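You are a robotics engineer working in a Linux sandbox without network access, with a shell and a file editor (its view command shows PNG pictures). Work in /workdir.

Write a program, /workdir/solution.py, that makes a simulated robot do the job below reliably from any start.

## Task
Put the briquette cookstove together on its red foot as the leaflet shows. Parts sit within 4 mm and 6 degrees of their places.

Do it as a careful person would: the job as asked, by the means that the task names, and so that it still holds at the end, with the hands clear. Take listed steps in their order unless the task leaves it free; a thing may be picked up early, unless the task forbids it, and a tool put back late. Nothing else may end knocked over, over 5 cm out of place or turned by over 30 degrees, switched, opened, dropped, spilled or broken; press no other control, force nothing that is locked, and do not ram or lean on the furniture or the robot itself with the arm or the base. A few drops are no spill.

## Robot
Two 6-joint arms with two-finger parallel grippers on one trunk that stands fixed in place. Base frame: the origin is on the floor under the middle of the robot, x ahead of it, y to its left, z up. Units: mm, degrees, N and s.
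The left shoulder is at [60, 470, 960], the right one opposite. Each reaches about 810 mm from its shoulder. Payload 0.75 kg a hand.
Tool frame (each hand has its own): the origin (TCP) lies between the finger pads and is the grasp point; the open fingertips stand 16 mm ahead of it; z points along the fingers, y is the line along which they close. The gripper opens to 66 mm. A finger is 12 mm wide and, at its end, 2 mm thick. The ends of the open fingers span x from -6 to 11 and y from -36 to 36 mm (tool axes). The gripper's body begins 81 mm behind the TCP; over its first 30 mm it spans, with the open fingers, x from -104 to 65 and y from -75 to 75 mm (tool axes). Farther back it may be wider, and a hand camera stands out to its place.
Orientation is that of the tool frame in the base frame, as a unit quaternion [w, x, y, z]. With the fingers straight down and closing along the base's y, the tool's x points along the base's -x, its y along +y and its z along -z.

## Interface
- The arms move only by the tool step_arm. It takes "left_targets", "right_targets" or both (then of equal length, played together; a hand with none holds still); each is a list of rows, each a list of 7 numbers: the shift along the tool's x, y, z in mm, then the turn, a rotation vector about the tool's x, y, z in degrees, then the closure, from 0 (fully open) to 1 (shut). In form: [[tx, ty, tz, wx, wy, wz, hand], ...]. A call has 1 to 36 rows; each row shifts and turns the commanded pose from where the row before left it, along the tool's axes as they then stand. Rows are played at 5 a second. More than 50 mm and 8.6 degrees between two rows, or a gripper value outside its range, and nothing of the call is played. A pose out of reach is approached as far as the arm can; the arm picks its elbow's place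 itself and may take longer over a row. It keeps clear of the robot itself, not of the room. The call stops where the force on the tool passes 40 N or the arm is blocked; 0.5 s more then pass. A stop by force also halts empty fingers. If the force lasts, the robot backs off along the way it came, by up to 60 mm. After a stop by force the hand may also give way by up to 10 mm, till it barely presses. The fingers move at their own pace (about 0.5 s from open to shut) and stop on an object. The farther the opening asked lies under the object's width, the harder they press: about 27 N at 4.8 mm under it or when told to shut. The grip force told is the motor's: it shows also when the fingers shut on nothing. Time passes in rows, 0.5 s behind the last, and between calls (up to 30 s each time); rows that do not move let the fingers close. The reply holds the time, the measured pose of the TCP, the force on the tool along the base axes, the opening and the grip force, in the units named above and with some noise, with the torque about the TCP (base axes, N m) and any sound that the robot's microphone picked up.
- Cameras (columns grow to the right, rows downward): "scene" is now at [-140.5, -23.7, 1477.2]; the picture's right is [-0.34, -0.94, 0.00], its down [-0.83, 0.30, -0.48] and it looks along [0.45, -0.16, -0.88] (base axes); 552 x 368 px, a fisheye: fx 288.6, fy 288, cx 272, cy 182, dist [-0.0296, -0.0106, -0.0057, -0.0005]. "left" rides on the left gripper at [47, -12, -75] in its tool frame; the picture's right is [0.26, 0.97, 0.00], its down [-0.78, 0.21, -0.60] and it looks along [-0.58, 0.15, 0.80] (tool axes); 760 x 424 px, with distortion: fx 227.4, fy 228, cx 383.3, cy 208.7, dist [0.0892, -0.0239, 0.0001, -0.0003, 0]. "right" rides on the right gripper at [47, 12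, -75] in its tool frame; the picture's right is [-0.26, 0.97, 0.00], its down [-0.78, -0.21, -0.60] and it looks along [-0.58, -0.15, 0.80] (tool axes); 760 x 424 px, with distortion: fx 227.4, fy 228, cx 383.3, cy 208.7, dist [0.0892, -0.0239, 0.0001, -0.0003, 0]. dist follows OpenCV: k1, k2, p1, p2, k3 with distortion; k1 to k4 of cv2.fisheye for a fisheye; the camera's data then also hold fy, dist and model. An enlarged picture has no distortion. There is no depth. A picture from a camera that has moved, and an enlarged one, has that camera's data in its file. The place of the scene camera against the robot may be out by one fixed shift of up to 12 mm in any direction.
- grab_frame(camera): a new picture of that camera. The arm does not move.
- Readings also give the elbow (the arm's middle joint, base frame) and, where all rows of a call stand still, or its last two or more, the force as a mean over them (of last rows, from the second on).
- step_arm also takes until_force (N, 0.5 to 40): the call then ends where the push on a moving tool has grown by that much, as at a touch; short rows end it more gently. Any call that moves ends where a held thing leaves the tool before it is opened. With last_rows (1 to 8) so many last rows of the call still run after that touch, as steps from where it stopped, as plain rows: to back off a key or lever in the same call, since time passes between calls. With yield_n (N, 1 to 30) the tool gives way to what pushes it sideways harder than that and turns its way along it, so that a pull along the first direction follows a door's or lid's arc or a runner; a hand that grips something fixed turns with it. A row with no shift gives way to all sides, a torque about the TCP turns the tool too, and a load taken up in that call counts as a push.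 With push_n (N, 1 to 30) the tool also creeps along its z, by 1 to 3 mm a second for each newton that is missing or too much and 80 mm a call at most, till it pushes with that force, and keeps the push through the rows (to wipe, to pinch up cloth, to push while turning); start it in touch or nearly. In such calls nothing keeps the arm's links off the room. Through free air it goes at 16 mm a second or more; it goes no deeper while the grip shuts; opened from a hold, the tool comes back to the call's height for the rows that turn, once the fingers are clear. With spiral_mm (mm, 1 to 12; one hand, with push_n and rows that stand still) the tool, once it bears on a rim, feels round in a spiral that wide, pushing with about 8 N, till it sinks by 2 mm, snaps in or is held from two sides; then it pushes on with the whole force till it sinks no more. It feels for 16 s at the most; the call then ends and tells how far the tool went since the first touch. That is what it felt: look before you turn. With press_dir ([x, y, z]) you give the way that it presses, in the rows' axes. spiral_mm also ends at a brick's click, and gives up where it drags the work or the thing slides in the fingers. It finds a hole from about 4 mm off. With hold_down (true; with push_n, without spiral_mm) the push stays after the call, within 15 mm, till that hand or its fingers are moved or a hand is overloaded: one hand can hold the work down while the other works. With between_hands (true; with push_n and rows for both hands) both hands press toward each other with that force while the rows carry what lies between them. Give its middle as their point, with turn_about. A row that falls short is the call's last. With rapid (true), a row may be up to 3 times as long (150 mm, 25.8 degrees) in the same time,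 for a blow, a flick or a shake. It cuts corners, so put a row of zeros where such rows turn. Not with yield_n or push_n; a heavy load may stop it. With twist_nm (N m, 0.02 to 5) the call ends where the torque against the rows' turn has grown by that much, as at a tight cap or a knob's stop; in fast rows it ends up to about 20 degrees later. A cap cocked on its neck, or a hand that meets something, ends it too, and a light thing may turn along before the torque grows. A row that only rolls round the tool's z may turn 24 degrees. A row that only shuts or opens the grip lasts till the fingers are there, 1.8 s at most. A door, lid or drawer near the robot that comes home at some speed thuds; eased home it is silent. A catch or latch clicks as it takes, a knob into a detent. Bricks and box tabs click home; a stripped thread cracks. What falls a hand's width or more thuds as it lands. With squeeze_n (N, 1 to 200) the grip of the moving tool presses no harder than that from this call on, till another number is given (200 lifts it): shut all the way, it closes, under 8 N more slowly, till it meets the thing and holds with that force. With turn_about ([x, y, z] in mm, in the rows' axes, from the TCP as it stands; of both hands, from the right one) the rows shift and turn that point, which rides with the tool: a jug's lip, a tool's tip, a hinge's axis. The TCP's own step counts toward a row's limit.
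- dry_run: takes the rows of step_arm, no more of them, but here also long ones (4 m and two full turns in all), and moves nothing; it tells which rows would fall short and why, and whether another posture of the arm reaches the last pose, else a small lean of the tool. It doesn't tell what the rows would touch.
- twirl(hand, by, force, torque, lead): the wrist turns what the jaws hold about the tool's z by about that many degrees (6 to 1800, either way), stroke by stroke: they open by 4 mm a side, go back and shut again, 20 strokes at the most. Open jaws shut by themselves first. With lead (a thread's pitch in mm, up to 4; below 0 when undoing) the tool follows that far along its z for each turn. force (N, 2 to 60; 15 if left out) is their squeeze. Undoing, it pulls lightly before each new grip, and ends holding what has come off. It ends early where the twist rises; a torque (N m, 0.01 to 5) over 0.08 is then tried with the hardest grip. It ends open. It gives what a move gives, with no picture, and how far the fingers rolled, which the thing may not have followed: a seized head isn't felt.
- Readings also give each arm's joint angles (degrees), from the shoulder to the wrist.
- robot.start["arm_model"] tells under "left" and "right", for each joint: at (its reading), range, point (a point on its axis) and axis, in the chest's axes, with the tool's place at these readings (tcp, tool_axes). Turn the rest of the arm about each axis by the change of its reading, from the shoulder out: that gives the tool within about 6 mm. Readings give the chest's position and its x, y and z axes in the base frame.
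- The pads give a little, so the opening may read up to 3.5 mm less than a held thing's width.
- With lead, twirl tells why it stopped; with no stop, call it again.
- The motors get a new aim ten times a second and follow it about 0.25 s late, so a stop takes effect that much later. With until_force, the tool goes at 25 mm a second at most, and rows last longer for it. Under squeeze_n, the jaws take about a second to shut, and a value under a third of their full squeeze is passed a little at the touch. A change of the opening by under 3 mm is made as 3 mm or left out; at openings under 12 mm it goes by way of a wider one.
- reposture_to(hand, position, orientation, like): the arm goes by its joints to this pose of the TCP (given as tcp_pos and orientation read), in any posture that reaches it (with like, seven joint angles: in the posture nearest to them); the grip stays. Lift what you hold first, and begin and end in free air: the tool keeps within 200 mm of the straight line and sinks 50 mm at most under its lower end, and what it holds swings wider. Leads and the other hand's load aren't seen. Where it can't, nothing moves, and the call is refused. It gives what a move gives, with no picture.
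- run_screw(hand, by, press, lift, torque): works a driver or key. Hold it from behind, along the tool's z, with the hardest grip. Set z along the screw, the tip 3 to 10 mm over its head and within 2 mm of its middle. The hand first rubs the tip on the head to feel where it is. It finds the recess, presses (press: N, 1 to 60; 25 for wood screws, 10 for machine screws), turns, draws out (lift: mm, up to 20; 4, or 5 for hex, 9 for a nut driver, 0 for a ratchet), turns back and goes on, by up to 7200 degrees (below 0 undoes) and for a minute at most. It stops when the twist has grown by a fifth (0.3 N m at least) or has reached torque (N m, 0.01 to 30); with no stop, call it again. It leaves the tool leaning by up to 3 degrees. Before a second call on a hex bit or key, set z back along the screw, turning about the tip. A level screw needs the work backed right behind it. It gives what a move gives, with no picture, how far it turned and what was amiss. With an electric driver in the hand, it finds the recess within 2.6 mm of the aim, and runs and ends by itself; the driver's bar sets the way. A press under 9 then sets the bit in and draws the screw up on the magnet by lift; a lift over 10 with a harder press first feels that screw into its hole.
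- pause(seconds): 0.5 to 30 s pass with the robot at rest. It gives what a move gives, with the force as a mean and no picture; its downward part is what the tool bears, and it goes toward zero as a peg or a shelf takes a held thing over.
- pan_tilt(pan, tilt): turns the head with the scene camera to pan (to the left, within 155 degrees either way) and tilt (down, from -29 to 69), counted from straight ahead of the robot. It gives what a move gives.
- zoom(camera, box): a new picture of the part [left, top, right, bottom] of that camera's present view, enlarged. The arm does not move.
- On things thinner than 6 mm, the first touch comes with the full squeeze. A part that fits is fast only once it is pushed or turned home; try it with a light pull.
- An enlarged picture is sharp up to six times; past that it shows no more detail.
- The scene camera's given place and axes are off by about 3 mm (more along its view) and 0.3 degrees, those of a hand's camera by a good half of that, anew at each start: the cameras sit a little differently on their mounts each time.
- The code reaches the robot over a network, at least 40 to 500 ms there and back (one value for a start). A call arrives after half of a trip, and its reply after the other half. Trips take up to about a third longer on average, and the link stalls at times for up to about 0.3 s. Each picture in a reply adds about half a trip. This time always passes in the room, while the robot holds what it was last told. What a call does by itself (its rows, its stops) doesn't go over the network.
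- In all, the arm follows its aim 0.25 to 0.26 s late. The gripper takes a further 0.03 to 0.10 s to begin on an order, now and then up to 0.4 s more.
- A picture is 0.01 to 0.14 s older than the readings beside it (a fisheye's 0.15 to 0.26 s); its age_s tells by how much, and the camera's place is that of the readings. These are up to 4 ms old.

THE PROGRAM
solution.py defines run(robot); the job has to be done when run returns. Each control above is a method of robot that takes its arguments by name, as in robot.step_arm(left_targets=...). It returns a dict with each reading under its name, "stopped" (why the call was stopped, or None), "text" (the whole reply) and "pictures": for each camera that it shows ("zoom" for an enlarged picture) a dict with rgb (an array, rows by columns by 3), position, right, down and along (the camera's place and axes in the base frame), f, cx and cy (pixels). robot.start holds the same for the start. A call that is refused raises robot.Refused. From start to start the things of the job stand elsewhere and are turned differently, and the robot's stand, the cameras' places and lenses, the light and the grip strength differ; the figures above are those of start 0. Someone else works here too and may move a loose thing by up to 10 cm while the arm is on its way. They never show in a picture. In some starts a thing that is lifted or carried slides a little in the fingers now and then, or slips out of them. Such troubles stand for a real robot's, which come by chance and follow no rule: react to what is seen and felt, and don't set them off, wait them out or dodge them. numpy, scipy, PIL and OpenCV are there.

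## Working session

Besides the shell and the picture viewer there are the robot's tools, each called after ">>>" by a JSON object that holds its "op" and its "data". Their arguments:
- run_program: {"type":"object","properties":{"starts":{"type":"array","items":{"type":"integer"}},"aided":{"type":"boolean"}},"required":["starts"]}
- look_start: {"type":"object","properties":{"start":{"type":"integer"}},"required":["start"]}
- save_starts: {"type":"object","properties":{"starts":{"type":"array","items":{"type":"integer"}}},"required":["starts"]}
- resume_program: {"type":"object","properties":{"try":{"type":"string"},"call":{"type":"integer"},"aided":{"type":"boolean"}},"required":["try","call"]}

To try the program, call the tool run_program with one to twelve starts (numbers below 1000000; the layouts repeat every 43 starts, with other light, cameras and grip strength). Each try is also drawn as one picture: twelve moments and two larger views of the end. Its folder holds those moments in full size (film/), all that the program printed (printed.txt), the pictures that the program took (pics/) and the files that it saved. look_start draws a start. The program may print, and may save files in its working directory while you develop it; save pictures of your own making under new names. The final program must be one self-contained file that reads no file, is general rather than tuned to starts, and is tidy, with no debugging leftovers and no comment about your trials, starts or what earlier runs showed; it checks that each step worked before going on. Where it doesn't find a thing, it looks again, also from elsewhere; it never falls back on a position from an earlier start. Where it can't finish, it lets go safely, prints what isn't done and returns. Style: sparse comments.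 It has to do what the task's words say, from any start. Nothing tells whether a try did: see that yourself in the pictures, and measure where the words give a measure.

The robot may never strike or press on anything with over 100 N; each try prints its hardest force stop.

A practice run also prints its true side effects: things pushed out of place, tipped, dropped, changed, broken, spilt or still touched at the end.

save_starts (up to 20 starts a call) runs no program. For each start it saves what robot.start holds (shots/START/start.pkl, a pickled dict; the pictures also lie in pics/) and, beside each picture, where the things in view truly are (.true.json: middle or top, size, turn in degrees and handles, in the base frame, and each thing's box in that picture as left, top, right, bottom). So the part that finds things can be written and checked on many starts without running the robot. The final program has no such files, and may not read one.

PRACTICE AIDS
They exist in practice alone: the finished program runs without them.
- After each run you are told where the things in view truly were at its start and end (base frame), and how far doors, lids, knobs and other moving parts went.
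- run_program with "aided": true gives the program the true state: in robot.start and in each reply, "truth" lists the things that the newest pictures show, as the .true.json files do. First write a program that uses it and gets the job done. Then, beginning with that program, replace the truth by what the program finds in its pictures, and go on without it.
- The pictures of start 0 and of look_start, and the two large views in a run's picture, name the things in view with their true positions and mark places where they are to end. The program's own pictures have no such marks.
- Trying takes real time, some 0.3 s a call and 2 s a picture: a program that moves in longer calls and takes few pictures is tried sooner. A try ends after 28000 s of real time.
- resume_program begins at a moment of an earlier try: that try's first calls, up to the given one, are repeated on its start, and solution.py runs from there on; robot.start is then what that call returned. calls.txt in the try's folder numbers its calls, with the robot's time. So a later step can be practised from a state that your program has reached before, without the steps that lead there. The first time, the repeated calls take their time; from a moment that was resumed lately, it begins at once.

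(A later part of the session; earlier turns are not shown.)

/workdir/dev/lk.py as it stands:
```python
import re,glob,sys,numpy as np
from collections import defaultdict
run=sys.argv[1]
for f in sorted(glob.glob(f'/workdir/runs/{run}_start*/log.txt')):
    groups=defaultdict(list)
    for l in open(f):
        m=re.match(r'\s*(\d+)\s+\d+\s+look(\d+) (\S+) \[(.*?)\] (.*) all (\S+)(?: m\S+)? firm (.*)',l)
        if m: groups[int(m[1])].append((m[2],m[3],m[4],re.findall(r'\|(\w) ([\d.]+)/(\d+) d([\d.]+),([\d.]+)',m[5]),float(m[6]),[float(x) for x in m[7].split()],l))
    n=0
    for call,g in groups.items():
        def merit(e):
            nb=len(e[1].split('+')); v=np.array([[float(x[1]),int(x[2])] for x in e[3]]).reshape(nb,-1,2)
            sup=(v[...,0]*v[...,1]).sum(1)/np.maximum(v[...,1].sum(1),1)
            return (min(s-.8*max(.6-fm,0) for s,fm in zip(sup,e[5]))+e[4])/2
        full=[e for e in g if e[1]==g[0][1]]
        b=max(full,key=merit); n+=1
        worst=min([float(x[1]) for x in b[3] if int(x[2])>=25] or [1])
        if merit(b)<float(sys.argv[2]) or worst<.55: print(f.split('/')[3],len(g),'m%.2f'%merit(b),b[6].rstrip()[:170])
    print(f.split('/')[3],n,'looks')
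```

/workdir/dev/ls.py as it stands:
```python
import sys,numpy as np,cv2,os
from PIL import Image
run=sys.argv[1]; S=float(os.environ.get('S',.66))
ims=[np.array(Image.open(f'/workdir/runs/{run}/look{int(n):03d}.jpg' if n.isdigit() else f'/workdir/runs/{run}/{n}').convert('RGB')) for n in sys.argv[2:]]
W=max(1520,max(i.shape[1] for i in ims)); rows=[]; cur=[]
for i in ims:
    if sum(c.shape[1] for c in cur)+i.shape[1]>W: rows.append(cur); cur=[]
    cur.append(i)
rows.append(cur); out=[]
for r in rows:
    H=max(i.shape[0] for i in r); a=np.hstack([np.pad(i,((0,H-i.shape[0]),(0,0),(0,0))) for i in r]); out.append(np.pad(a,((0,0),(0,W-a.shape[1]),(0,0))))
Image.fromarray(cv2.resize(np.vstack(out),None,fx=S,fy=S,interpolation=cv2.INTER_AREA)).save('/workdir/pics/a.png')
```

```bash
cd /workdir && cat src/b_shapes.py
```

```text
# ---------------------------------------------------------------- shapes of the parts

BARE, BLACK, RED, WOOD, CLAY, BRASS, STEEL, PAPER, ROBOT = range(9)
# Brightness, red over green and green over blue of each material, as logarithms against the table's.
TINT = np.array([[0, 0, 0], [-1.2, -0.07, -0.2], [-0.85, 0.55, -0.15], [-0.4, 0.2, 0.25], [-0.1, 0.2, 0.08],
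                 [-0.5, 0.2, 0.6], [-0.15, -0.03, -0.1], [0.15, -0.05, -0.18], [-1.4, -0.07, -0.2]])
CHANNELS = np.array([1.0, 1.6, 1.3])


class Shape:
    """Solids (tubes along z, convex blocks) with the edges that a camera can see on them. Rough ones have a margin."""

    def __init__(self, material, margin=0.0):
        self.material, self.margin = material, margin
        self.tubes, self.blocks, self.rings, self.lines, self.walls = [], [], [], [], []
        self.corners, self.bore = np.zeros((0, 3)), 0

    def tube(self, outer, inner, z0, z1, at=(0, 0), material=None, rings=None, wall=True):
        self.tubes.append((at[0], at[1], outer, inner, z0, z1, self.material if material is None else material))
        self.bore = max(self.bore, inner * (not any(at)))
        if rings is None:
            rings = [(outer, z0), (outer, z1)] + ([(inner, z1)] if inner else [])
        self.rings += [(at[0], at[1], r, z) for r, z in rings]
        if wall:
            self.walls.append((at[0], at[1], outer, z0, z1))
        return self.enclose([polar(outer * 1.05, a, z) + [at[0], at[1], 0] for a in range(0, 360, 30) for z in (z0, z1)])

    def block(self, points, material=None):
        planes = np.unique(ConvexHull(points).equations.round(4), axis=0)
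        self.blocks.append((planes, self.material if material is None else material))
        return self.enclose(points)

    def box(self, size, z0, z1, T=np.eye(4)):
        x, y = size[0] / 2, size[1] / 2
        low, high = (apply(T, [(x, y, z), (-x, y, z), (-x, -y, z), (x, -y, z)]) for z in (z0, z1))
        self.lines += list(zip(low, high))
        return self.loop(low).loop(high).block(np.vstack([low, high]))

    def slot(self, size, z, T):
        x, y = size[0] / 2, size[1] / 2
        return self.loop(apply(T, [(x, y, z), (-x, y, z), (-x, -y, z), (x, -y, z)]))

    def loop(self, points):
        points = np.array(points, float)
        self.lines += list(zip(points, np.roll(points, 1, 0)))
        return self

    def enclose(self, points):
        self.corners = np.vstack([self.corners, points])
        self.centre = (self.corners.min(0) + self.corners.max(0)) / 2
        self.radius = norm(self.corners - self.centre).max()
        return self

    def edges(self, eye, gap):
        """Points along the edges and outlines as seen from eye, and their tangents."""
        P, D = [], []
        for x, y, r, z in self.rings:
            n = max(10, int(2 * np.pi * r / gap))
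            a = (np.arange(n) + 0.5) * 2 * np.pi / n
            P.append(np.c_[x + r * np.cos(a), y + r * np.sin(a), np.full(n, z)])
            D.append(np.c_[-np.sin(a), np.cos(a), np.zeros(n)])
        lines = list(self.lines)
        for x, y, r, z0, z1 in self.walls:
            d = eye[:2] - (x, y)
            if norm(d) > r * 1.02:
                for side in (1, -1):
                    p = polar(r, bearing(d) + side * np.degrees(np.arccos(r / norm(d)))) + [x, y, 0]
                    lines.append((p + z0 * UP, p + z1 * UP))
        for a, b in lines:
            n = max(1, int(norm(b - a) / gap))
            P.append(a + (b - a) * ((np.arange(n) + 0.5) / n)[:, None])
            D.append(np.tile(unit(b - a), (n, 1)))
        return np.vstack(P), np.vstack(D)

    def cast(self, eye, rays, swell=0.0):
        """Where along each ray it first meets the shape (swollen by so much), and the material there."""
        best, what = np.full(len(rays), np.inf), np.zeros(len(rays), int)

        def meet(t0, t1, material):
            t = np.where((t0 < t1) & (t0 > 0), t0, np.inf)
            what[t < best] = material
            np.minimum(best, t, out=best)

        dz = np.where(np.abs(rays[:, 2]) < 1e-9, 1e-9, rays[:, 2])
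        aa = rays[:, 0] ** 2 + rays[:, 1] ** 2 + 1e-12
        for x, y, outer, inner, z0, z1, material in self.tubes:
            o, grow = eye[:2] - (x, y), self.margin if material == ROBOT else swell
            mid = -(rays[:, :2] @ o) / aa
            miss = o @ o - mid ** 2 * aa
            half = np.sqrt(np.maximum((outer + grow) ** 2 - miss, 0) / aa)
            za, zb = (z0 - grow - eye[2]) / dz, (z1 + grow - eye[2]) / dz
            t0, t1 = np.maximum(np.minimum(za, zb), mid - half), np.minimum(np.maximum(za, zb), mid + half)
            if inner > max(grow, 0):
                hole = np.sqrt(np.maximum((inner - grow) ** 2 - miss, 0) / aa)
                meet(t0, np.minimum(t1, mid - hole), material)
                t0 = np.maximum(t0, mid + hole)
            meet(t0, t1, material)
        for planes, material in self.blocks:
            slope, grow = rays @ planes[:, :3].T, self.margin if material == ROBOT else swell
            slope[np.abs(slope) < 1e-9] = 1e-9
            t = (grow - planes[:, 3] - planes[:, :3] @ eye) / slope
            meet(np.where(slope < 0, t, -np.inf).max(1), np.where(slope > 0, t, np.inf).min(1), material)
        return best, what

    def distance(self, P):
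        best = np.full(len(P), np.inf)
        for x, y, outer, inner, z0, z1, _ in self.tubes:
            r = np.hypot(P[:, 0] - x, P[:, 1] - y)
            a = np.maximum(r - outer, inner - r) if inner else r - outer
            b = np.maximum(z0 - P[:, 2], P[:, 2] - z1)
            best = np.minimum(best, np.where((a > 0) & (b > 0), np.hypot(a, b), np.maximum(a, b)))
        for planes, _ in self.blocks:
            best = np.minimum(best, (P @ planes[:, :3].T + planes[:, 3]).max(1))
        return best

    def skin(self, gap):
        """Points spread over the surface."""
        axes = [np.arange(a - gap / 4, b + gap, gap) for a, b in zip(self.corners.min(0), self.corners.max(0))]
        P = np.stack(np.meshgrid(*axes), -1).reshape(-1, 3)
        P = P[np.abs(self.distance(P)) < 0.6 * gap]
        for _ in range(3):
            d = self.distance(P)
            P = P - d[:, None] * unit(np.stack([self.distance(P + 0.01 * e) - d for e in np.eye(3)], 1))
        return P


THIRDS = (0, 120, 240)
SOCKET_RADIUS, SLOT_RADIUS, RACK_PITCH = 60.2, 40.0, 48.0


def make_shapes():
    foot = Shape(RED).tube(80, 0, 0, 14.4, rings=[(80, 0.5), (80, 13.3)])
    foot.tube(34.1, 30.3, 14, 17.6, material=BLACK, rings=[(34.1, 14.7), (34.1, 17.5), (30.3, 16.8), (30.3, 15.3)], wall=False)
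    grate = Shape(BLACK).tube(52, 0, 0, 5, wall=False).tube(45, 39.5, 15, 18, rings=[], wall=False)
    grate.tube(46.4, 38.1, 5, 15.7, rings=[(46.4, 5), (46.4, 15.7), (38.1, 15.4), (38.1, 5)])
    ring = Shape(BLACK).tube(45.6, 40, 0, 8.5, rings=[(45.6, 0)], wall=False)
    ring.tube(56, 18, 8.5, 13.1, rings=[(56, 8.5), (56, 13.1)]).tube(22, 18, 13.1, 31)
    for a in THIRDS:
        at = polar(SOCKET_RADIUS, a)
        foot.tube(11, 6.3, 14, 32, at, BLACK, rings=[(11, 14.7), (11, 32), (6.1, 31.3)])
        grate.tube(11.4, 4.7, 0, 4.6, at)
        T = pose(rot_z(a), polar(SLOT_RADIUS, a))
        ring.box((26.6, 12.4), 13.1, 26, T).slot((22.5, 6.4), 25.3, T)
    rest = Shape(STEEL)
    half = [(10.1, 0), (10.1, 18.5), (21, 30.3), (21, 39.7)]
    outline = np.array(half + [(-x, z) for x, z in half[::-1]])
    faces = [np.c_[outline[:, 0], np.full(8, y), outline[:, 1]] for y in (-3, 3)]
    rest.loop(faces[0]).loop(faces[1]).lines.extend(zip(*faces))
    rest.block(np.vstack([f[1:7] for f in faces])).block(np.vstack([f[[0, 1, 6, 7]] for f in faces]))
    pillar = Shape(BRASS).tube(5.8, 0, 0, 50.7).tube(3.7, 0, 50.7, 62.3, rings=[])
    pillar.tube(2.6, 0, 62.3, 64, rings=[(2.5, 64)], wall=False)
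    block = Shape(WOOD).box((55, 150), 0, 26)
    holder = Shape(WOOD).box((55, 150), 0, 10)
    for k in (-1, 0, 1):
        block.rings.append((0, k * RACK_PITCH, 7, 26))
        holder.box((32, 17.5), 10, 22, flat(0, k * RACK_PITCH, 0))
    shapes = dict(
        foot=foot, grate=grate, ring=ring, rest=rest, block=block, holder=holder,
        cup=Shape(STEEL).tube(29, 26.2, 0, 22).tube(27, 0, 0, 3, rings=[], wall=False),
        pillar=pillar,
        liner=Shape(CLAY).tube(37, 29, 0, 72),
        jacket=Shape(STEEL).tube(50, 47, 0, 100))
    for shape in shapes.values():
        shape.points = shape.skin(np.clip(shape.radius / 9, 4, 8))
    return shapes


def section(z, x0, x1, y0, y1):
    return [(x, y, z) for x in (x0, x1) for y in (y0, y1)]


def make_leaflet():
    sheet = np.array([(0, 210, 0), (0, -210, 0), (134, -210, 265), (134, 210, 265)])
    return Shape(PAPER, 8.0).loop(sheet).block(np.vstack([sheet, sheet[:2] + (193, 0, 0)]))


def make_platform():
    """The robot's own deck, of which the arms keep clear by themselves."""
    return Shape(ROBOT, 18.0).block(np.array(section(600, -200, 180, -620, 620) + section(820, -200, 180, -620, 620)))


TIP = np.array([3.3, 0, 17.2])


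def make_finger(side):
    """Only the pointed end is true to shape; it shows as a black part does."""
    end, neck, *stem = (np.multiply(section(*cut), (1, side, 1)) for cut in (
        (TIP[2], TIP[0] - 5, TIP[0] + 5, -0.1, 1.5), (-35, -20.3, 18.1, 5, 25.8),
        (-37, -20, 17, 6.5, 26), (-47, -25, 26, 7.5, 33), (-54, -26, 24.5, 8.2, 33), (-59, -23, 18, 8.7, 33),
        (-60, -23, 18, 8.7, 31), (-81, -23, 18, 8.7, 31)))
    finger = Shape(BLACK, 2.0).block(np.vstack([end, neck])).loop(end[[0, 1, 3, 2]])
    finger.lines += zip(end, neck)
    finger.points = np.vstack([end, neck, finger.skin(4), Shape(ROBOT).block(np.vstack(stem[:4])).skin(9)])
    return finger.block(np.vstack(stem[:4]), ROBOT).block(np.vstack(stem[4:]), ROBOT)


def make_palm(side):
    palm = Shape(ROBOT, 8.0)
    for z0, z1, *rest in ((-81, -113, -24, 24, -78, 78), (-113, -220, -30, 30, -30, 30), (-88, -140, -106, -58, -23, 23),
                          (-115, -145, -60, -30, -15, 15), (-72, -100, 42, 67, *sorted((-side * 2, -side * 26)))):
        palm.block(np.array(section(z0, *rest) + section(z1, *rest)))
    palm.points = np.vstack([palm.corners, palm.skin(16)])
    return palm


def make_link(length, radius):
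    link = Shape(ROBOT, 12.0).tube(radius, 0, -20, length + 20)
    link.points = link.skin(30)
    return link
```

>>> {"op": "run_program", "data": {"starts": [94,95,96,97,98,99,100,101,102,103,104,105]}}

```text
start 94: the program ran to its end; ended at 947 s after 682 calls; force stops 0; side effects: none; picture: runs/035_start94/film.png
truly, at the start (base frame, mm): stove foot middle [414.0, -121.0, 756.0], turned -5.0 degrees; ash cup middle [562.0, 9.0, 751.0], turned -134.0 degrees; pillar middle [365.0, 216.0, 778.0], turned -118.0 degrees; pillar middle [343.0, 173.0, 778.0], turned -118.0 degrees; pillar middle [321.0, 130.0, 778.0], turned -118.0 degrees; grate middle [499.0, 180.0, 749.0], turned -5.0 degrees; clay liner middle [525.0, 380.0, 776.0], turned 46.0 degrees; stove jacket middle [587.0, -176.0, 790.0], turned -39.0 degrees; top ring middle [506.0, -390.0, 755.0], turned 29.0 degrees; pot rest middle [368.0, -275.0, 770.0], turned -105.0 degrees; pot rest middle [355.0, -321.0, 770.0], turned -105.0 degrees; pot rest middle [343.0, -368.0, 770.0], turned -105.0 degrees; pillar block middle [343.0, 173.0, 753.0], turned -118.0 degrees; slotted holder middle [355.0, -321.0, 751.0], turned -105.0 degrees
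truly, at the end (base frame, mm): stove foot middle [378.0, -53.0, 756.0], turned 16.0 degrees; ash cup middle [377.0, -52.0, 765.0], turned -177.0 degrees; pillar middle [361.0, 5.0, 786.0], turned -104.0 degrees; pillar middle [436.0, -67.0, 786.0], turned -82.0 degrees; grate middle [375.0, -43.0, 815.0], turned 16.0 degrees; clay liner middle [377.0, -53.0, 847.0], turned 32.0 degrees; stove jacket middle [378.0, -54.0, 861.0], turned 36.0 degrees; top ring middle [378.0, -54.0, 918.0], turned 17.0 degrees; pot rest middle [366.0, -16.0, 936.0], turned 16.0 degrees; pot rest middle [417.0, -63.0, 936.0], turned -104.0 degrees; pot rest middle [350.0, -83.0, 936.0], turned -43.0 degrees; slotted holder middle [353.0, -321.0, 751.0], turned -105.0 degrees

start 95: the program ran to its end; ended at 928 s after 709 calls; force stops 0; side effects: none; picture: runs/035_start95/film.png
truly, at the start (base frame, mm): stove foot middle [572.0, -97.0, 756.0], turned 169.0 degrees; ash cup middle [322.0, -265.0, 751.0], turned 15.0 degrees; pillar middle [319.0, 166.0, 778.0], turned -67.0 degrees; pillar middle [338.0, 122.0, 778.0], turned -67.0 degrees; pillar middle [357.0, 78.0, 778.0], turned -67.0 degrees; grate middle [524.0, 174.0, 749.0], turned 169.0 degrees; clay liner middle [516.0, 365.0, 776.0], turned 112.0 degrees; stove jacket middle [408.0, -147.0, 790.0], turned 6.0 degrees; top ring middle [438.0, -568.0, 755.0], turned -124.0 degrees; pot rest middle [447.0, -294.0, 770.0], turned -67.0 degrees; pot rest middle [466.0, -338.0, 770.0], turned -67.0 degrees; pot rest middle [485.0, -382.0, 770.0], turned -67.0 degrees; pillar block middle [338.0, 122.0, 753.0], turned -67.0 degrees; slotted holder middle [466.0, -338.0, 751.0], turned -67.0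 degrees
truly, at the end (base frame, mm): stove foot middle [356.0, -52.0, 756.0], turned -168.0 degrees; ash cup middle [356.0, -52.0, 765.0], turned 12.0 degrees; pillar middle [299.0, -33.0, 786.0], turned -74.0 degrees; pillar middle [401.0, -12.0, 786.0], turned -48.0 degrees; pillar middle [368.0, -110.0, 786.0], turned -123.0 degrees; grate middle [347.0, -49.0, 815.0], turned 72.0 degrees; stove jacket middle [356.0, -52.0, 861.0], turned 35.0 degrees; top ring middle [356.0, -53.0, 918.0], turned -48.0 degrees; pot rest middle [318.0, -41.0, 936.0], turned -108.0 degrees; pot rest middle [364.0, -93.0, 936.0], turned 12.0 degrees; pot rest middle [386.0, -27.0, 936.0], turned -48.0 degrees; slotted holder middle [467.0, -340.0, 751.0], turned -67.0 degrees

start 96: the program ran to its end; ended at 836 s after 536 calls; force stops 0; side effects: none; picture: runs/035_start96/film.png
truly, at the start (base frame, mm): stove foot middle [439.0, -50.0, 756.0], turned -8.0 degrees; ash cup middle [631.0, -72.0, 751.0], turned -24.0 degrees; pillar middle [370.0, 319.0, 778.0], turned -82.0 degrees; pillar middle [377.0, 272.0, 778.0], turned -82.0 degrees; pillar middle [383.0, 224.0, 778.0], turned -82.0 degrees; grate middle [561.0, 174.0, 749.0], turned 45.0 degrees; clay liner middle [627.0, 339.0, 776.0], turned 84.0 degrees; stove jacket middle [527.0, -228.0, 790.0], turned 111.0 degrees; top ring middle [531.0, -411.0, 755.0], turned 94.0 degrees; pot rest middle [400.0, -226.0, 770.0], turned -97.0 degrees; pot rest middle [393.0, -274.0, 770.0], turned -97.0 degrees; pot rest middle [387.0, -321.0, 770.0], turned -97.0 degrees; pillar block middle [377.0, 272.0, 753.0], turned -82.0 degrees; slotted holder middle [393.0, -274.0, 751.0], turned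 -97.0 degrees
truly, at the end (base frame, mm): stove foot middle [439.0, -50.0, 756.0], turned -8.0 degrees; ash cup middle [438.0, -51.0, 765.0], turned 28.0 degrees; grate middle [440.0, -40.0, 815.0], turned -8.0 degrees; stove jacket middle [438.0, -50.0, 861.0], turned 75.0 degrees; top ring middle [437.0, -50.0, 918.0], turned 112.0 degrees; pot rest middle [442.0, -11.0, 936.0], turned -8.0 degrees; pot rest middle [469.0, -75.0, 936.0], turned -128.0 degrees; pot rest middle [400.0, -65.0, 936.0], turned -68.0 degrees; pillar block middle [378.0, 272.0, 753.0], turned -82.0 degrees; slotted holder middle [392.0, -273.0, 751.0], turned -97.0 degrees

start 97: the program ran to its end; ended at 953 s after 591 calls; force stops 0; side effects: none; picture: runs/035_start97/film.png
truly, at the start (base frame, mm): stove foot middle [512.0, -74.0, 756.0], turned -90.0 degrees; ash cup middle [371.0, -82.0, 751.0], turned -126.0 degrees; pillar middle [356.0, 243.0, 778.0], turned -62.0 degrees; pillar middle [378.0, 200.0, 778.0], turned -62.0 degrees; pillar middle [400.0, 158.0, 778.0], turned -62.0 degrees; grate middle [552.0, 96.0, 749.0], turned 173.0 degrees; clay liner middle [589.0, 252.0, 776.0], turned -134.0 degrees; stove jacket middle [600.0, -300.0, 790.0], turned 180.0 degrees; top ring middle [447.0, -578.0, 755.0], turned -67.0 degrees; pot rest middle [488.0, -266.0, 770.0], turned -122.0 degrees; pot rest middle [462.0, -307.0, 770.0], turned -122.0 degrees; pot rest middle [436.0, -347.0, 770.0], turned -122.0 degrees; pillar block middle [378.0, 200.0, 753.0], turned -62.0 degrees; slotted holder middle [462.0, -307.0, 751.0], turned -122.0 degrees
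truly, at the end (base frame, mm): stove foot middle [408.0, -27.0, 756.0], turned -61.0 degrees; pillar middle [356.0, 3.0, 786.0], turned -75.0 degrees; pillar middle [460.0, 1.0, 786.0], turned -136.0 degrees; pillar middle [406.0, -88.0, 786.0], turned -150.0 degrees; grate middle [408.0, -37.0, 815.0], turned 179.0 degrees; clay liner middle [408.0, -28.0, 847.0], turned -134.0 degrees; stove jacket middle [409.0, -27.0, 861.0], turned 178.0 degrees; top ring middle [409.0, -27.0, 918.0], turned -61.0 degrees; pot rest middle [445.0, -7.0, 936.0], turned -61.0 degrees; pot rest middle [375.0, -6.0, 936.0], turned -121.0 degrees; pot rest middle [409.0, -67.0, 936.0], turned -1.0 degrees; slotted holder middle [465.0, -308.0, 751.0], turned -123.0 degrees

start 98: the program ran to its end; ended at 973 s after 767 calls; force stops 0; side effects: none; picture: runs/035_start98/film.png
truly, at the start (base frame, mm): stove foot middle [568.0, -68.0, 756.0], turned 109.0 degrees; ash cup middle [386.0, -53.0, 751.0], turned 169.0 degrees; pillar middle [409.0, 308.0, 778.0], turned -92.0 degrees; pillar middle [407.0, 261.0, 778.0], turned -92.0 degrees; pillar middle [405.0, 213.0, 778.0], turned -92.0 degrees; grate middle [542.0, 165.0, 749.0], turned -100.0 degrees; clay liner middle [395.0, 62.0, 776.0], turned 111.0 degrees; stove jacket middle [636.0, -277.0, 790.0], turned 142.0 degrees; top ring middle [587.0, -482.0, 755.0], turned 112.0 degrees; pot rest middle [417.0, -273.0, 770.0], turned -72.0 degrees; pot rest middle [432.0, -319.0, 770.0], turned -72.0 degrees; pot rest middle [447.0, -365.0, 770.0], turned -72.0 degrees; pillar block middle [407.0, 261.0, 753.0], turned -92.0 degrees; slotted holder middle [432.0, -319.0, 751.0], turned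 -72.0 degrees
truly, at the end (base frame, mm): stove foot middle [425.0, -22.0, 756.0], turned 77.0 degrees; ash cup middle [424.0, -21.0, 765.0], turned 175.0 degrees; grate middle [431.0, -15.0, 815.0], turned -43.0 degrees; clay liner middle [424.0, -22.0, 847.0], turned -155.0 degrees; stove jacket middle [424.0, -23.0, 861.0], turned 173.0 degrees; top ring middle [423.0, -22.0, 918.0], turned -164.0 degrees; pot rest middle [384.0, -12.0, 936.0], turned -104.0 degrees; pot rest middle [434.0, -60.0, 936.0], turned 16.0 degrees; pot rest middle [451.0, 7.0, 936.0], turned -44.0 degrees; slotted holder middle [434.0, -318.0, 751.0], turned -72.0 degrees; pillar block middle [409.0, 260.0, 753.0], turned -91.0 degrees

start 99: the program ran to its end; ended at 946 s after 714 calls; force stops 0; side effects: none; picture: runs/035_start99/film.png
truly, at the start (base frame, mm): stove foot middle [533.0, -20.0, 756.0], turned 84.0 degrees; ash cup middle [343.0, -61.0, 751.0], turned 16.0 degrees; pillar middle [352.0, 372.0, 778.0], turned -97.0 degrees; pillar middle [347.0, 324.0, 778.0], turned -97.0 degrees; pillar middle [341.0, 277.0, 778.0], turned -97.0 degrees; grate middle [530.0, 151.0, 749.0], turned -92.0 degrees; clay liner middle [493.0, 333.0, 776.0], turned -8.0 degrees; stove jacket middle [630.0, -215.0, 790.0], turned -179.0 degrees; top ring middle [678.0, -411.0, 755.0], turned 170.0 degrees; pot rest middle [314.0, -271.0, 770.0], turned -81.0 degrees; pot rest middle [321.0, -319.0, 770.0], turned -81.0 degrees; pot rest middle [329.0, -366.0, 770.0], turned -81.0 degrees; pillar block middle [347.0, 324.0, 753.0], turned -97.0 degrees; slotted holder middle [321.0, -319.0, 751.0], turned -81.0 degrees
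truly, at the end (base frame, mm): stove foot middle [417.0, -6.0, 756.0], turned 87.0 degrees; ash cup middle [416.0, -8.0, 765.0], turned -26.0 degrees; pillar middle [357.0, -3.0, 786.0], turned -152.0 degrees; pillar middle [450.0, 44.0, 786.0], turned -14.0 degrees; pillar middle [444.0, -60.0, 786.0], turned -47.0 degrees; grate middle [421.0, -16.0, 815.0], turned -153.0 degrees; clay liner middle [416.0, -7.0, 847.0], turned -73.0 degrees; stove jacket middle [417.0, -8.0, 861.0], turned -94.0 degrees; top ring middle [417.0, -9.0, 918.0], turned -153.0 degrees; pot rest middle [439.0, 24.0, 936.0], turned 147.0 degrees; pot rest middle [377.0, -7.0, 936.0], turned -93.0 degrees; pot rest middle [435.0, -45.0, 936.0], turned -153.0 degrees; slotted holder middle [321.0, -320.0, 751.0], turned -81.0 degrees; pillar block middle [346.0, 325.0, 753.0], turned -98.0 degrees

start 100: the program ran to its end; ended at 952 s after 609 calls; force stops 0; side effects: none; picture: runs/035_start100/film.png
truly, at the start (base frame, mm): stove foot middle [408.0, -105.0, 756.0], turned -91.0 degrees; ash cup middle [595.0, 243.0, 751.0], turned -53.0 degrees; pillar middle [364.0, 326.0, 778.0], turned -104.0 degrees; pillar middle [353.0, 279.0, 778.0], turned -104.0 degrees; pillar middle [341.0, 233.0, 778.0], turned -104.0 degrees; grate middle [565.0, 81.0, 749.0], turned 32.0 degrees; clay liner middle [464.0, 348.0, 776.0], turned 75.0 degrees; stove jacket middle [584.0, -222.0, 790.0], turned 88.0 degrees; top ring middle [430.0, -557.0, 755.0], turned 169.0 degrees; pot rest middle [447.0, -304.0, 770.0], turned -125.0 degrees; pot rest middle [420.0, -344.0, 770.0], turned -125.0 degrees; pot rest middle [392.0, -383.0, 770.0], turned -125.0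 degrees; pillar block middle [353.0, 279.0, 753.0], turned -104.0 degrees; slotted holder middle [420.0, -344.0, 751.0], turned -125.0 degrees
truly, at the end (base frame, mm): stove foot middle [376.0, -59.0, 756.0], turned -91.0 degrees; ash cup middle [377.0, -59.0, 765.0], turned -84.0 degrees; grate middle [371.0, -51.0, 815.0], turned 29.0 degrees; stove jacket middle [375.0, -58.0, 861.0], turned 160.0 degrees; top ring middle [375.0, -58.0, 918.0], turned -90.0 degrees; pot rest middle [414.0, -58.0, 936.0], turned -90.0 degrees; pot rest middle [355.0, -23.0, 936.0], turned 30.0 degrees; pot rest middle [354.0, -93.0, 936.0], turned -30.0 degrees; slotted holder middle [419.0, -344.0, 751.0], turned -125.0 degrees; pillar block middle [355.0, 277.0, 753.0], turned -105.0 degrees

start 101: the program ran to its end; ended at 960 s after 683 calls; force stops 0; side effects: none; picture: runs/035_start101/film.png
truly, at the start (base frame, mm): stove foot middle [529.0, 42.0, 756.0], turned 94.0 degrees; ash cup middle [406.0, 226.0, 751.0], turned 71.0 degrees; pillar middle [405.0, 472.0, 778.0], turned -99.0 degrees; pillar middle [398.0, 424.0, 778.0], turned -99.0 degrees; pillar middle [391.0, 377.0, 778.0], turned -99.0 degrees; grate middle [558.0, 282.0, 749.0], turned 118.0 degrees; clay liner middle [516.0, 437.0, 776.0], turned 157.0 degrees; stove jacket middle [580.0, -150.0, 790.0], turned -92.0 degrees; top ring middle [659.0, -332.0, 755.0], turned 78.0 degrees; pot rest middle [384.0, -106.0, 770.0], turned -77.0 degrees; pot rest middle [395.0, -153.0, 770.0], turned -77.0 degrees; pot rest middle [405.0, -200.0, 770.0], turned -77.0 degrees; slotted holder middle [395.0, -153.0, 751.0], turned -77.0 degrees; pillar block middle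 [398.0, 424.0, 753.0], turned -99.0 degrees
truly, at the end (base frame, mm): stove foot middle [404.0, 19.0, 756.0], turned 103.0 degrees; grate middle [395.0, 17.0, 815.0], turned 103.0 degrees; clay liner middle [405.0, 19.0, 847.0], turned 97.0 degrees; stove jacket middle [405.0, 20.0, 861.0], turned -99.0 degrees; top ring middle [406.0, 20.0, 918.0], turned 103.0 degrees; pot rest middle [418.0, 59.0, 936.0], turned -17.0 degrees; pot rest middle [433.0, -9.0, 936.0], turned -137.0 degrees; pot rest middle [367.0, 12.0, 936.0], turned -77.0 degrees; pillar block middle [399.0, 425.0, 753.0], turned -99.0 degrees

start 102: the program ran to its end; ended at 896 s after 573 calls; force stops 0; side effects: none; picture: runs/035_start102/film.png
truly, at the start (base frame, mm): stove foot middle [552.0, 22.0, 756.0], turned 167.0 degrees; ash cup middle [435.0, 237.0, 751.0], turned -67.0 degrees; pillar middle [414.0, 422.0, 778.0], turned -80.0 degrees; pillar middle [422.0, 374.0, 778.0], turned -80.0 degrees; pillar middle [430.0, 327.0, 778.0], turned -80.0 degrees; grate middle [634.0, 237.0, 749.0], turned -86.0 degrees; clay liner middle [599.0, 392.0, 776.0], turned 35.0 degrees; stove jacket middle [636.0, -197.0, 790.0], turned 113.0 degrees; top ring middle [726.0, -406.0, 755.0], turned 0.0 degrees; pot rest middle [467.0, -192.0, 770.0], turned -91.0 degrees; pillar block middle [422.0, 374.0, 753.0], turned -80.0 degrees; slotted holder middle [466.0, -240.0, 751.0], turned -91.0 degrees
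truly, at the end (base frame, mm): stove foot middle [446.0, -9.0, 756.0], turned -147.0 degrees; ash cup middle [444.0, -9.0, 765.0], turned -155.0 degrees; pillar middle [386.0, -12.0, 786.0], turned -49.0 degrees; pillar middle [473.0, 44.0, 786.0], turned -162.0 degrees; pillar middle [478.0, -59.0, 786.0], turned -53.0 degrees; grate middle [451.0, -17.0, 815.0], turned -147.0 degrees; clay liner middle [445.0, -9.0, 847.0], turned -22.0 degrees; stove jacket middle [445.0, -10.0, 861.0], turned 149.0 degrees; top ring middle [445.0, -11.0, 918.0], turned -27.0 degrees; pot rest middle [464.0, 24.0, 936.0], turned -27.0 degrees; pot rest middle [467.0, -44.0, 936.0], turned -147.0 degrees; pot rest middle [405.0, -13.0, 936.0], turned -87.0 degrees; pillar block middle [421.0, 375.0, 753.0], turned -81.0 degrees

start 103: the program ran to its end; ended at 1083 s after 674 calls; force stops 0; side effects: none; picture: runs/035_start103/film.png
truly, at the start (base frame, mm): stove foot middle [523.0, -60.0, 756.0], turned 146.0 degrees; ash cup middle [382.0, 165.0, 751.0], turned -44.0 degrees; pillar middle [372.0, 351.0, 778.0], turned -76.0 degrees; pillar middle [383.0, 305.0, 778.0], turned -76.0 degrees; pillar middle [394.0, 258.0, 778.0], turned -76.0 degrees; grate middle [645.0, 169.0, 749.0], turned -93.0 degrees; clay liner middle [502.0, 191.0, 776.0], turned -5.0 degrees; stove jacket middle [449.0, -502.0, 790.0], turned 121.0 degrees; top ring middle [671.0, -457.0, 755.0], turned -170.0 degrees; pot rest middle [391.0, -247.0, 770.0], turned -107.0 degrees; pot rest middle [377.0, -293.0, 770.0], turned -107.0 degrees; pot rest middle [363.0, -339.0, 770.0], turned -107.0 degrees; slotted holder middle [377.0, -293.0, 751.0], turned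 -107.0 degrees; pillar block middle [383.0, 305.0, 753.0], turned -76.0 degrees
truly, at the end (base frame, mm): stove foot middle [414.0, -23.0, 756.0], turned -179.0 degrees; ash cup middle [414.0, -24.0, 765.0], turned -118.0 degrees; pillar middle [361.0, 6.0, 786.0], turned -113.0 degrees; pillar middle [465.0, 8.0, 786.0], turned -30.0 degrees; pillar middle [414.0, -83.0, 786.0], turned -164.0 degrees; grate middle [422.0, -18.0, 815.0], turned -59.0 degrees; clay liner middle [414.0, -24.0, 847.0], turned -25.0 degrees; stove jacket middle [414.0, -22.0, 861.0], turned 100.0 degrees; top ring middle [415.0, -23.0, 918.0], turned -59.0 degrees; pot rest middle [449.0, -2.0, 936.0], turned -59.0 degrees; pot rest middle [380.0, -4.0, 936.0], turned -118.0 degrees; pot rest middle [416.0, -63.0, 936.0], turned 1.0 degrees; pillar block middle [381.0, 306.0, 753.0], turned -76.0 degrees; slotted holder middle [378.0, -293.0, 751.0], turned -108.0 degrees

start 104: the program ran to its end; ended at 970 s after 676 calls; force stops 0; side effects: none; picture: runs/035_start104/film.png
truly, at the start (base frame, mm): stove foot middle [645.0, -75.0, 756.0], turned 81.0 degrees; ash cup middle [463.0, -130.0, 751.0], turned 150.0 degrees; pillar middle [426.0, 235.0, 778.0], turned -88.0 degrees; pillar middle [428.0, 187.0, 778.0], turned -88.0 degrees; pillar middle [430.0, 139.0, 778.0], turned -88.0 degrees; grate middle [656.0, 171.0, 749.0], turned -106.0 degrees; clay liner middle [570.0, 359.0, 776.0], turned 79.0 degrees; stove jacket middle [470.0, 15.0, 790.0], turned 113.0 degrees; top ring middle [649.0, -362.0, 755.0], turned 94.0 degrees; pot rest middle [515.0, -372.0, 770.0], turned -103.0 degrees; pot rest middle [504.0, -419.0, 770.0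], turned -103.0 degrees; pot rest middle [493.0, -466.0, 770.0], turned -103.0 degrees; pillar block middle [428.0, 187.0, 753.0], turned -88.0 degrees; slotted holder middle [504.0, -419.0, 751.0], turned -103.0 degrees
truly, at the end (base frame, mm): stove foot middle [448.0, -11.0, 756.0], turned 75.0 degrees; ash cup middle [449.0, -11.0, 765.0], turned 150.0 degrees; grate middle [451.0, -20.0, 815.0], turned -165.0 degrees; clay liner middle [448.0, -11.0, 847.0], turned 19.0 degrees; stove jacket middle [449.0, -11.0, 861.0], turned -139.0 degrees; top ring middle [448.0, -12.0, 918.0], turned 75.0 degrees; pot rest middle [476.0, 16.0, 936.0], turned -45.0 degrees; pot rest middle [410.0, -2.0, 936.0], turned -105.0 degrees; pot rest middle [459.0, -51.0, 936.0], turned -165.0 degrees; slotted holder middle [505.0, -419.0, 751.0], turned -102.0 degrees

start 105: the program ran to its end; ended at 992 s after 642 calls; force stops 0; side effects: none; picture: runs/035_start105/film.png
truly, at the start (base frame, mm): stove foot middle [500.0, 6.0, 756.0], turned -78.0 degrees; ash cup middle [352.0, -43.0, 751.0], turned -104.0 degrees; pillar middle [327.0, 344.0, 778.0], turned -85.0 degrees; pillar middle [331.0, 296.0, 778.0], turned -85.0 degrees; pillar middle [335.0, 248.0, 778.0], turned -85.0 degrees; grate middle [529.0, 202.0, 749.0], turned 69.0 degrees; clay liner middle [658.0, 369.0, 776.0], turned -89.0 degrees; stove jacket middle [511.0, -188.0, 790.0], turned -119.0 degrees; top ring middle [525.0, -345.0, 755.0], turned -156.0 degrees; pot rest middle [379.0, -270.0, 770.0], turned -106.0 degrees; pot rest middle [366.0, -317.0, 770.0], turned -106.0 degrees; pot rest middle [353.0, -363.0, 770.0], turned -106.0 degrees; pillar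 block middle [331.0, 296.0, 753.0], turned -85.0 degrees; slotted holder middle [366.0, -317.0, 751.0], turned -106.0 degrees
truly, at the end (base frame, mm): stove foot middle [411.0, -22.0, 756.0], turned -48.0 degrees; ash cup middle [412.0, -21.0, 765.0], turned 177.0 degrees; grate middle [402.0, -19.0, 815.0], turned 72.0 degrees; stove jacket middle [412.0, -21.0, 861.0], turned -74.0 degrees; top ring middle [412.0, -20.0, 918.0], turned -169.0 degrees; pot rest middle [443.0, 6.0, 936.0], turned -49.0 degrees; pot rest middle [375.0, -8.0, 936.0], turned -109.0 degrees; pot rest middle [420.0, -60.0, 936.0], turned 11.0 degrees; pillar block middle [330.0, 297.0, 753.0], turned -86.0 degrees; slotted holder middle [366.0, -317.0, 751.0], turned -106.0 degrees
```

```bash
cd /workdir; for d in runs/035_*; do echo "== $d $(grep -c wiggled $d/log.txt) wiggles"; grep -E "TROUBLE|STOPPED|Traceback|TEXT|draw in" $d/log.txt | cut -c1-170; done; python dev/lk.py 035 0.72 | grep -v looks$ | cut -c1-200
```

```text
== runs/035_start100 3 wiggles
269  387 draw in 592.91 [ 17.7 -14.5  -3. ] 68.62
== runs/035_start101 4 wiggles
332  421 STOPPED stopped in row 7 (left hand): the held thing left the tool; the commanded pose is now the measured one
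332  421 TROUBLE the left arm was stopped in row 7 (left hand): the held thing left the tool; the commanded pose is now the measured one 
405  543 STOPPED stopped in row 1 (right hand): the held thing left the tool; the commanded pose is now the measured one
405  543 TROUBLE the right arm was stopped in row 1 (right hand): the held thing left the tool; the commanded pose is now the measured one 
== runs/035_start102 0 wiggles
403  652 draw in 604.31 [34.3  0.8 -3. ] 68.54
== runs/035_start103 2 wiggles
 22   30 TROUBLE the foot is not seen where it should be 
350  491 draw in 604.92 [ 23.7 -32.6  -3. ] 16.12
602  951 STOPPED stopped in row 7 (right hand): the held thing left the tool; the commanded pose is now the measured one
602  951 TROUBLE the right arm was stopped in row 7 (right hand): the held thing left the tool; the commanded pose is now the measured one 
== runs/035_start104 1 wiggles
374  471 draw in 591.41 [19.8 -8.2 -3. ] 18.54
== runs/035_start105 4 wiggles
333  465 TROUBLE the liner is not seen where it should be 
== runs/035_start94 0 wiggles
 82   86 STOPPED stopped in row 7 (left hand): the held thing left the tool; the commanded pose is now the measured one
 82   86 TROUBLE the left arm was stopped in row 7 (left hand): the held thing left the tool; the commanded pose is now the measured one 
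476  625 STOPPED stopped in row 5 (right hand): the held thing left the tool; the commanded pose is now the measured one
476  625 TROUBLE the right arm was stopped in row 5 (right hand): the held thing left the tool; the commanded pose is now the measured one 
505  670 STOPPED stopped in row 5 (right hand): the held thing left the tool; the commanded pose is now the measured one
505  670 TROUBLE the right arm was stopped in row 5 (right hand): the held thing left the tool; the commanded pose is now the measured one 
611  835 STOPPED stopped in row 5 (right hand): the held thing left the tool; the commanded pose is now the measured one
611  835 TROUBLE the right arm was stopped in row 5 (right hand): the held thing left the tool; the commanded pose is now the measured one 
== runs/035_start95 3 wiggles
== runs/035_start96 0 wiggles
== runs/035_start97 1 wiggles
== runs/035_start98 0 wiggles
 20   25 TROUBLE the liner is not seen where it should be 
449  552 TROUBLE the jacket slid in the fingers 
604  751 STOPPED stopped in row 5 (right hand): the held thing left the tool; the commanded pose is now the measured one
604  751 TROUBLE the right arm was stopped in row 5 (right hand): the held thing left the tool; the commanded pose is now the measured one 
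== runs/035_start99 0 wiggles
644  826 STOPPED stopped in row 5 (right hand): the held thing left the tool; the commanded pose is now the measured one
644  826 TROUBLE the right arm was stopped in row 5 (right hand): the held thing left the tool; the commanded pose is now the measured one 
035_start101 7 m0.83  99  115    look026 cup+foot [15.2, 27.6] |l 0.99/299 d8.9,0.5|r 0.52/84 d8.0,0.9|l 0.94/132 d0.1,0.2|r 0.69/158 d0.8,0.3 all 0.85 m0.82 firm 0.61 0.60
035_start101 5 m0.54 404  537    look100 jacket [31.1] |r 0.54/68 d25.4,14.3 all 0.85 m0.35 firm 0.22
035_start102 5 m0.64 355  466    look083 jacket [32.5] |r 0.71/167 d3.3,1.1 all 0.78 m0.64 firm 0.34
035_start103 2 m0.11  22   30    look002 foot [34.7] |r 0.12/150 d21.3,2.6 all 0.53 m-0.10 firm 0.05
035_start105 2 m-0.21 333  465    look070 liner [10.5] |l 0.03/130 d4.1,0.2 all 0.03 m-0.41 firm 0.01
035_start98 2 m0.10  20   25    look001 liner [33.6] |l 0.00/105 d7.6,0.7 all 0.68 m-0.10 firm 0.00
035_start98 1 m0.90 525  660    look120 ring+jacket [1.5, 3.5] |r 0.99/124 d0.2,0.2|l 0.95/129 d0.6,0.2|r 0.48/27 d0.7,0.2|l 0.95/214 d0.6,0.0 all 0.90 m0.90 firm 0.96 0.65
```

```bash
cd /workdir && awk '$1>=340 && $1<=385' runs/035_start102/log.txt | cut -c1-190; awk '$1>=395 && $1<=440' runs/035_start101/log.txt | cut -c1-190; python dev/ls.py 035_start102 82 83 87 88
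```

```text
340  449    look078 liner [4.8, 4.3] |l 0.99/119 d1.1,2.0|r 0.89/101 d0.8,2.0 all 0.92 m0.93 firm 0.77
340  449    look079 liner [6.8, 6.5] |l 0.99/120 d0.4,0.8|r 0.88/102 d0.2,0.8 all 0.92 m0.93 firm 0.75
340  449 released liner [-0.7 -0.6 -0.1  0.2 -0.2 -2.1] 0.93
343  449 plan right jacket 2.76 width 3 low 77 tilt 18.0
345  455    look080 jacket [6.9] |r 0.88/225 d1.7,0.1 all 0.88 m0.87 firm 0.58
347  456    look081 jacket [2.6] |r 0.86/211 d0.3,0.0 all 0.86 m0.86 firm 0.60
351  461 at grip [ 0.5 -0.7 -0.9]
355  466    look082 jacket [12.0] |r 0.70/168 d3.0,1.5 all 0.77 m0.59 firm 0.24
355  466    look083 jacket [32.5] |r 0.71/167 d3.3,1.1 all 0.78 m0.64 firm 0.34
355  466    look084 jacket [34.0] |r 0.70/169 d9.7,0.8 all 0.77 m0.59 firm 0.24
355  466    look085 jacket [35.5] |r 0.71/168 d18.5,1.1 all 0.78 m0.60 firm 0.25
355  466    look086 jacket [31.0] |r 0.70/167 d9.1,1.2 all 0.77 m0.63 firm 0.33
355  466 held [ 1.4  3.   0.5  1.  -0.1  0.6] 2.4
361  492    look087 jacket+grate [27.8, 28.2] |r 0.81/170 d5.1,2.7|l 0.99/76 d9.2,3.1|r 0.92/36 d4.1,0.3|l 0.78/101 d1.8,0.3 all 0.85 m0.83 firm 0.69 0.68
361  492    look088 grate [10.3] |r 0.91/35 d4.1,0.4 all 0.85 m0.88 firm 0.76
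361  492    look089 grate [9.1] |l 0.80/101 d1.9,0.4 all 0.83 m0.82 firm 0.69
361  492    look090 jacket+grate [32.5, 32.7] |r 0.85/171 d7.8,3.7|l 0.99/75 d8.6,3.5|r 0.91/35 d0.4,0.6|l 0.79/101 d0.1,0.0 all 0.84 m0.83 firm 0.72 0.68
361  492    look091 jacket+grate [34.0, 34.2] |r 0.84/171 d9.8,3.7|l 0.99/75 d10.6,3.4|r 0.91/35 d0.4,0.6|l 0.79/101 d0.1,0.0 all 0.84 m0.83 firm 0.72 0.68
361  492    look092 jacket+grate [35.5, 35.7] |r 0.34/180 d9.9,4.5|l 0.61/44 d9.8,4.5|r 0.91/35 d0.2,0.1|l 0.80/99 d0.1,0.0 all 0.70 m0.13 firm 0.06 0.68
361  492    look093 jacket+grate [31.0, 31.3] |r 0.85/171 d13.7,3.8|l 0.99/75 d14.0,3.5|r 0.91/35 d0.4,0.6|l 0.79/101 d0.1,0.0 all 0.84 m0.83 firm 0.72 0.68
361  492 align [-0.2  4.5 95.3] 2.83
370  531    look094 jacket+grate [5.1, 5.8] |r 0.86/171 d0.3,3.4|l 0.91/85 d0.7,3.3|r 0.80/70 d0.9,0.2|l 0.86/97 d0.2,0.1 all 0.86 m0.85 firm 0.79 0.70
370  531    look095 grate [8.9] |r 0.79/71 d1.2,0.2 all 0.80 m0.79 firm 0.59
370  531    look096 grate [8.7] |l 0.84/95 d0.2,0.2 all 0.86 m0.86 firm 0.83
370  531    look097 jacket+grate [32.5, 32.5] |r 0.88/170 d7.6,4.9|l 0.91/85 d7.6,4.8|r 0.79/70 d0.1,0.1|l 0.84/98 d0.1,0.0 all 0.85 m0.84 firm 0.80 0.70
370  531    look098 jacket+grate [34.0, 34.1] |r 0.87/171 d10.1,4.7|l 0.91/85 d10.3,4.6|r 0.79/70 d0.1,0.1|l 0.84/98 d0.1,0.0 all 0.85 m0.84 firm 0.79 0.70
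370  531    look099 jacket+grate [35.5, 35.6] |r 0.31/183 d8.5,4.6|l 0.82/93 d8.6,4.6|r 0.83/72 d0.1,0.1|l 0.85/100 d0.1,0.0 all 0.74 m0.19 firm 0.05 0.73
370  531    look100 jacket+grate [31.0, 31.1] |r 0.87/170 d13.3,4.7|l 0.92/85 d13.2,4.7|r 0.79/70 d0.1,0.0|l 0.84/98 d0.1,0.0 all 0.85 m0.84 firm 0.80 0.70
370  531 align [ 0.2 -2.3 26.7] 0.08
374  564    look101 jacket+grate [2.9, 3.3] |r 0.85/171 d0.2,0.2|l 0.98/90 d0.5,0.3|r 0.81/70 d0.6,0.1|l 0.80/81 d0.1,0.0 all 0.86 m0.83 firm 0.78 0.71
374  564    look102 grate [8.6] |r 0.81/70 d0.8,0.2 all 0.84 m0.83 firm 0.60
374  564    look103 grate [8.7] |l 0.82/79 d0.2,0.0 all 0.87 m0.85 firm 0.77
374  564    look104 jacket+grate [32.5, 32.5] |r 0.85/170 d7.6,4.2|l 0.98/89 d7.7,4.2|r 0.83/70 d0.1,0.0|l 0.80/82 d0.1,0.0 all 0.86 m0.84 firm 0.76 0.71
374  564    look105 jacket+grate [34.0, 34.0] |r 0.85/171 d10.1,4.3|l 0.98/89 d10.4,4.3|r 0.83/70 d0.2,0.0|l 0.80/82 d0.1,0.0 all 0.86 m0.84 firm 0.79 0.71
374  564    look106 jacket+grate [35.5, 35.5] |r 0.36/184 d7.5,3.3|l 0.41/156 d7.5,3.3|r 0.75/40 d0.2,0.0|l 0.70/97 d0.1,0.0 all 0.68 m0.11 firm 0.04 0.54
374  564    look107 jacket+grate [31.0, 31.0] |r 0.86/170 d13.2,4.1|l 0.98/89 d13.1,4.1|r 0.83/70 d0.1,0.0|l 0.80/82 d0.1,0.0 all 0.86 m0.84 firm 0.78 0.71
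374  564 align [-0.1 -1.6 17.7] 0.24
377  597    down [ 0.8 -0.7 11.7] [ 4.6  4.5 -0.3]
378  598    down [-0.  -0.   7.8] [ 6.4  5.8 -0.6]
379  599    down [-0.3 -0.3  4.8] [6.5 6.6 0.7]
380  600    down [-0.2  0.   4.2] [2.7 3.7 0. ]
381  601    down [0.3 0.7 0.9] [5.1 7.2 3.9]
382  602    down [0.3 0.7 0.8] [-4.6 -3.3 -1.1]
383  603    down [0.5 0.9 0.7] [4.8 6.2 5.7]
385  603    look108 jacket+grate [11.9, 12.1] |r 0.72/169 d1.1,0.2|l 0.98/153 d1.2,0.3|r 0.84/73 d0.7,0.1|l 0.78/74 d0.8,0.0 all 0.82 m0.82 firm 0.60 0.64
385  603    look109 grate [8.7] |r 0.82/72 d0.7,0.1 all 0.77 m0.79 firm 0.66
385  603    look110 grate [8.7] |l 0.73/75 d0.7,0.1 all 0.85 m0.79 firm 0.66
385  603    look111 jacket+grate [32.5, 32.6] |r 0.66/168 d7.5,3.7|l 0.97/152 d8.1,3.7|r 0.85/71 d0.1,0.1|l 0.78/76 d0.9,0.1 all 0.81 m0.76 firm 0.47 0.69
385  603    look112 jacket+grate [34.0, 34.1] |r 0.87/170 d10.7,4.3|l 0.98/150 d11.8,4.3|r 0.85/72 d0.2,0.1|l 0.80/74 d1.0,0.1 all 0.85 m0.84 firm 0.78 0.72
385  603    look113 jacket+grate [35.5, 35.6] |r 0.35/152 d8.8,5.2|l 0.29/221 d8.8,5.2|r 0.75/72 d0.1,0.0|l 0.64/85 d0.1,0.0 all 0.61 m0.03 firm 0.02 0.60
385  603    look114 jacket+grate [31.0, 31.1] |r 0.56/166 d11.7,3.2|l 0.98/148 d12.0,3.3|r 0.83/71 d0.2,0.1|l 0.72/83 d0.7,0.0 all 0.79 m0.68 firm 0.36 0.61
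385  603 align [ 0.5 -0.7  1.3] 0.48
398  525 at grip [0.2 0.1 0.2]
402  530    look091 jacket [12.0] |r 0.24/96 d7.3,4.6 all 0.54 m-0.04 firm 0.01
402  530    look092 jacket [32.6] |r 0.34/82 d13.1,7.2 all 0.62 m0.04 firm 0.01
402  530    look093 jacket [34.1] |r 0.73/113 d27.7,9.8 all 0.81 m0.74 firm 0.51
402  530    look094 jacket [35.7] |r 0.69/114 d21.6,9.6 all 0.78 m0.69 firm 0.47
402  530    look095 jacket [31.1] |r 0.42/112 d32.7,15.2 all 0.62 m0.09 firm 0.04
402  530 held [  9.4 -15.8 -29.6  -9.1  -3.4  -1.1] 2.0
404  537    look096 jacket [16.7] |r 0.20/110 d1.9,1.4 all 0.66 m0.01 firm 0.03
404  537    look097 jacket [32.6] |r 0.33/87 d12.2,5.8 all 0.76 m0.12 firm 0.03
404  537    look098 jacket [34.1] |r 0.34/91 d18.2,8.6 all 0.75 m0.11 firm 0.02
404  537    look099 jacket [35.7] |r 0.35/77 d24.2,11.5 all 0.78 m0.13 firm 0.01
404  537    look100 jacket [31.1] |r 0.54/68 d25.4,14.3 all 0.85 m0.35 firm 0.22
405  543 STOPPED stopped in row 1 (right hand): the held thing left the tool; the commanded pose is now the measured one
405  543 TROUBLE the right arm was stopped in row 1 (right hand): the held thing left the tool; the commanded pose is now the measured one 
420  568 find jacket [ 598.6 -153.1  790. ] 0.0 0.91 0.0 541.0 0.77
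423  568 plan right jacket 2.52 width 3 low 77 tilt 18.0
425  579    look101 jacket [6.3] |r 0.97/112 d2.9,0.1 all 0.97 m0.97 firm 0.91
428  582    look102 jacket [2.5] |r 0.97/111 d0.4,0.0 all 0.97 m0.97 firm 0.92
433  589 at grip [-0.9  0.1 -2. ]
437  594    look103 jacket [12.0] |r 0.92/98 d2.5,1.3 all 0.93 m0.92 firm 0.87
437  594 held [ 2.5  0.2  0.4 -0.  -0.5 -1.2] 2.3
```

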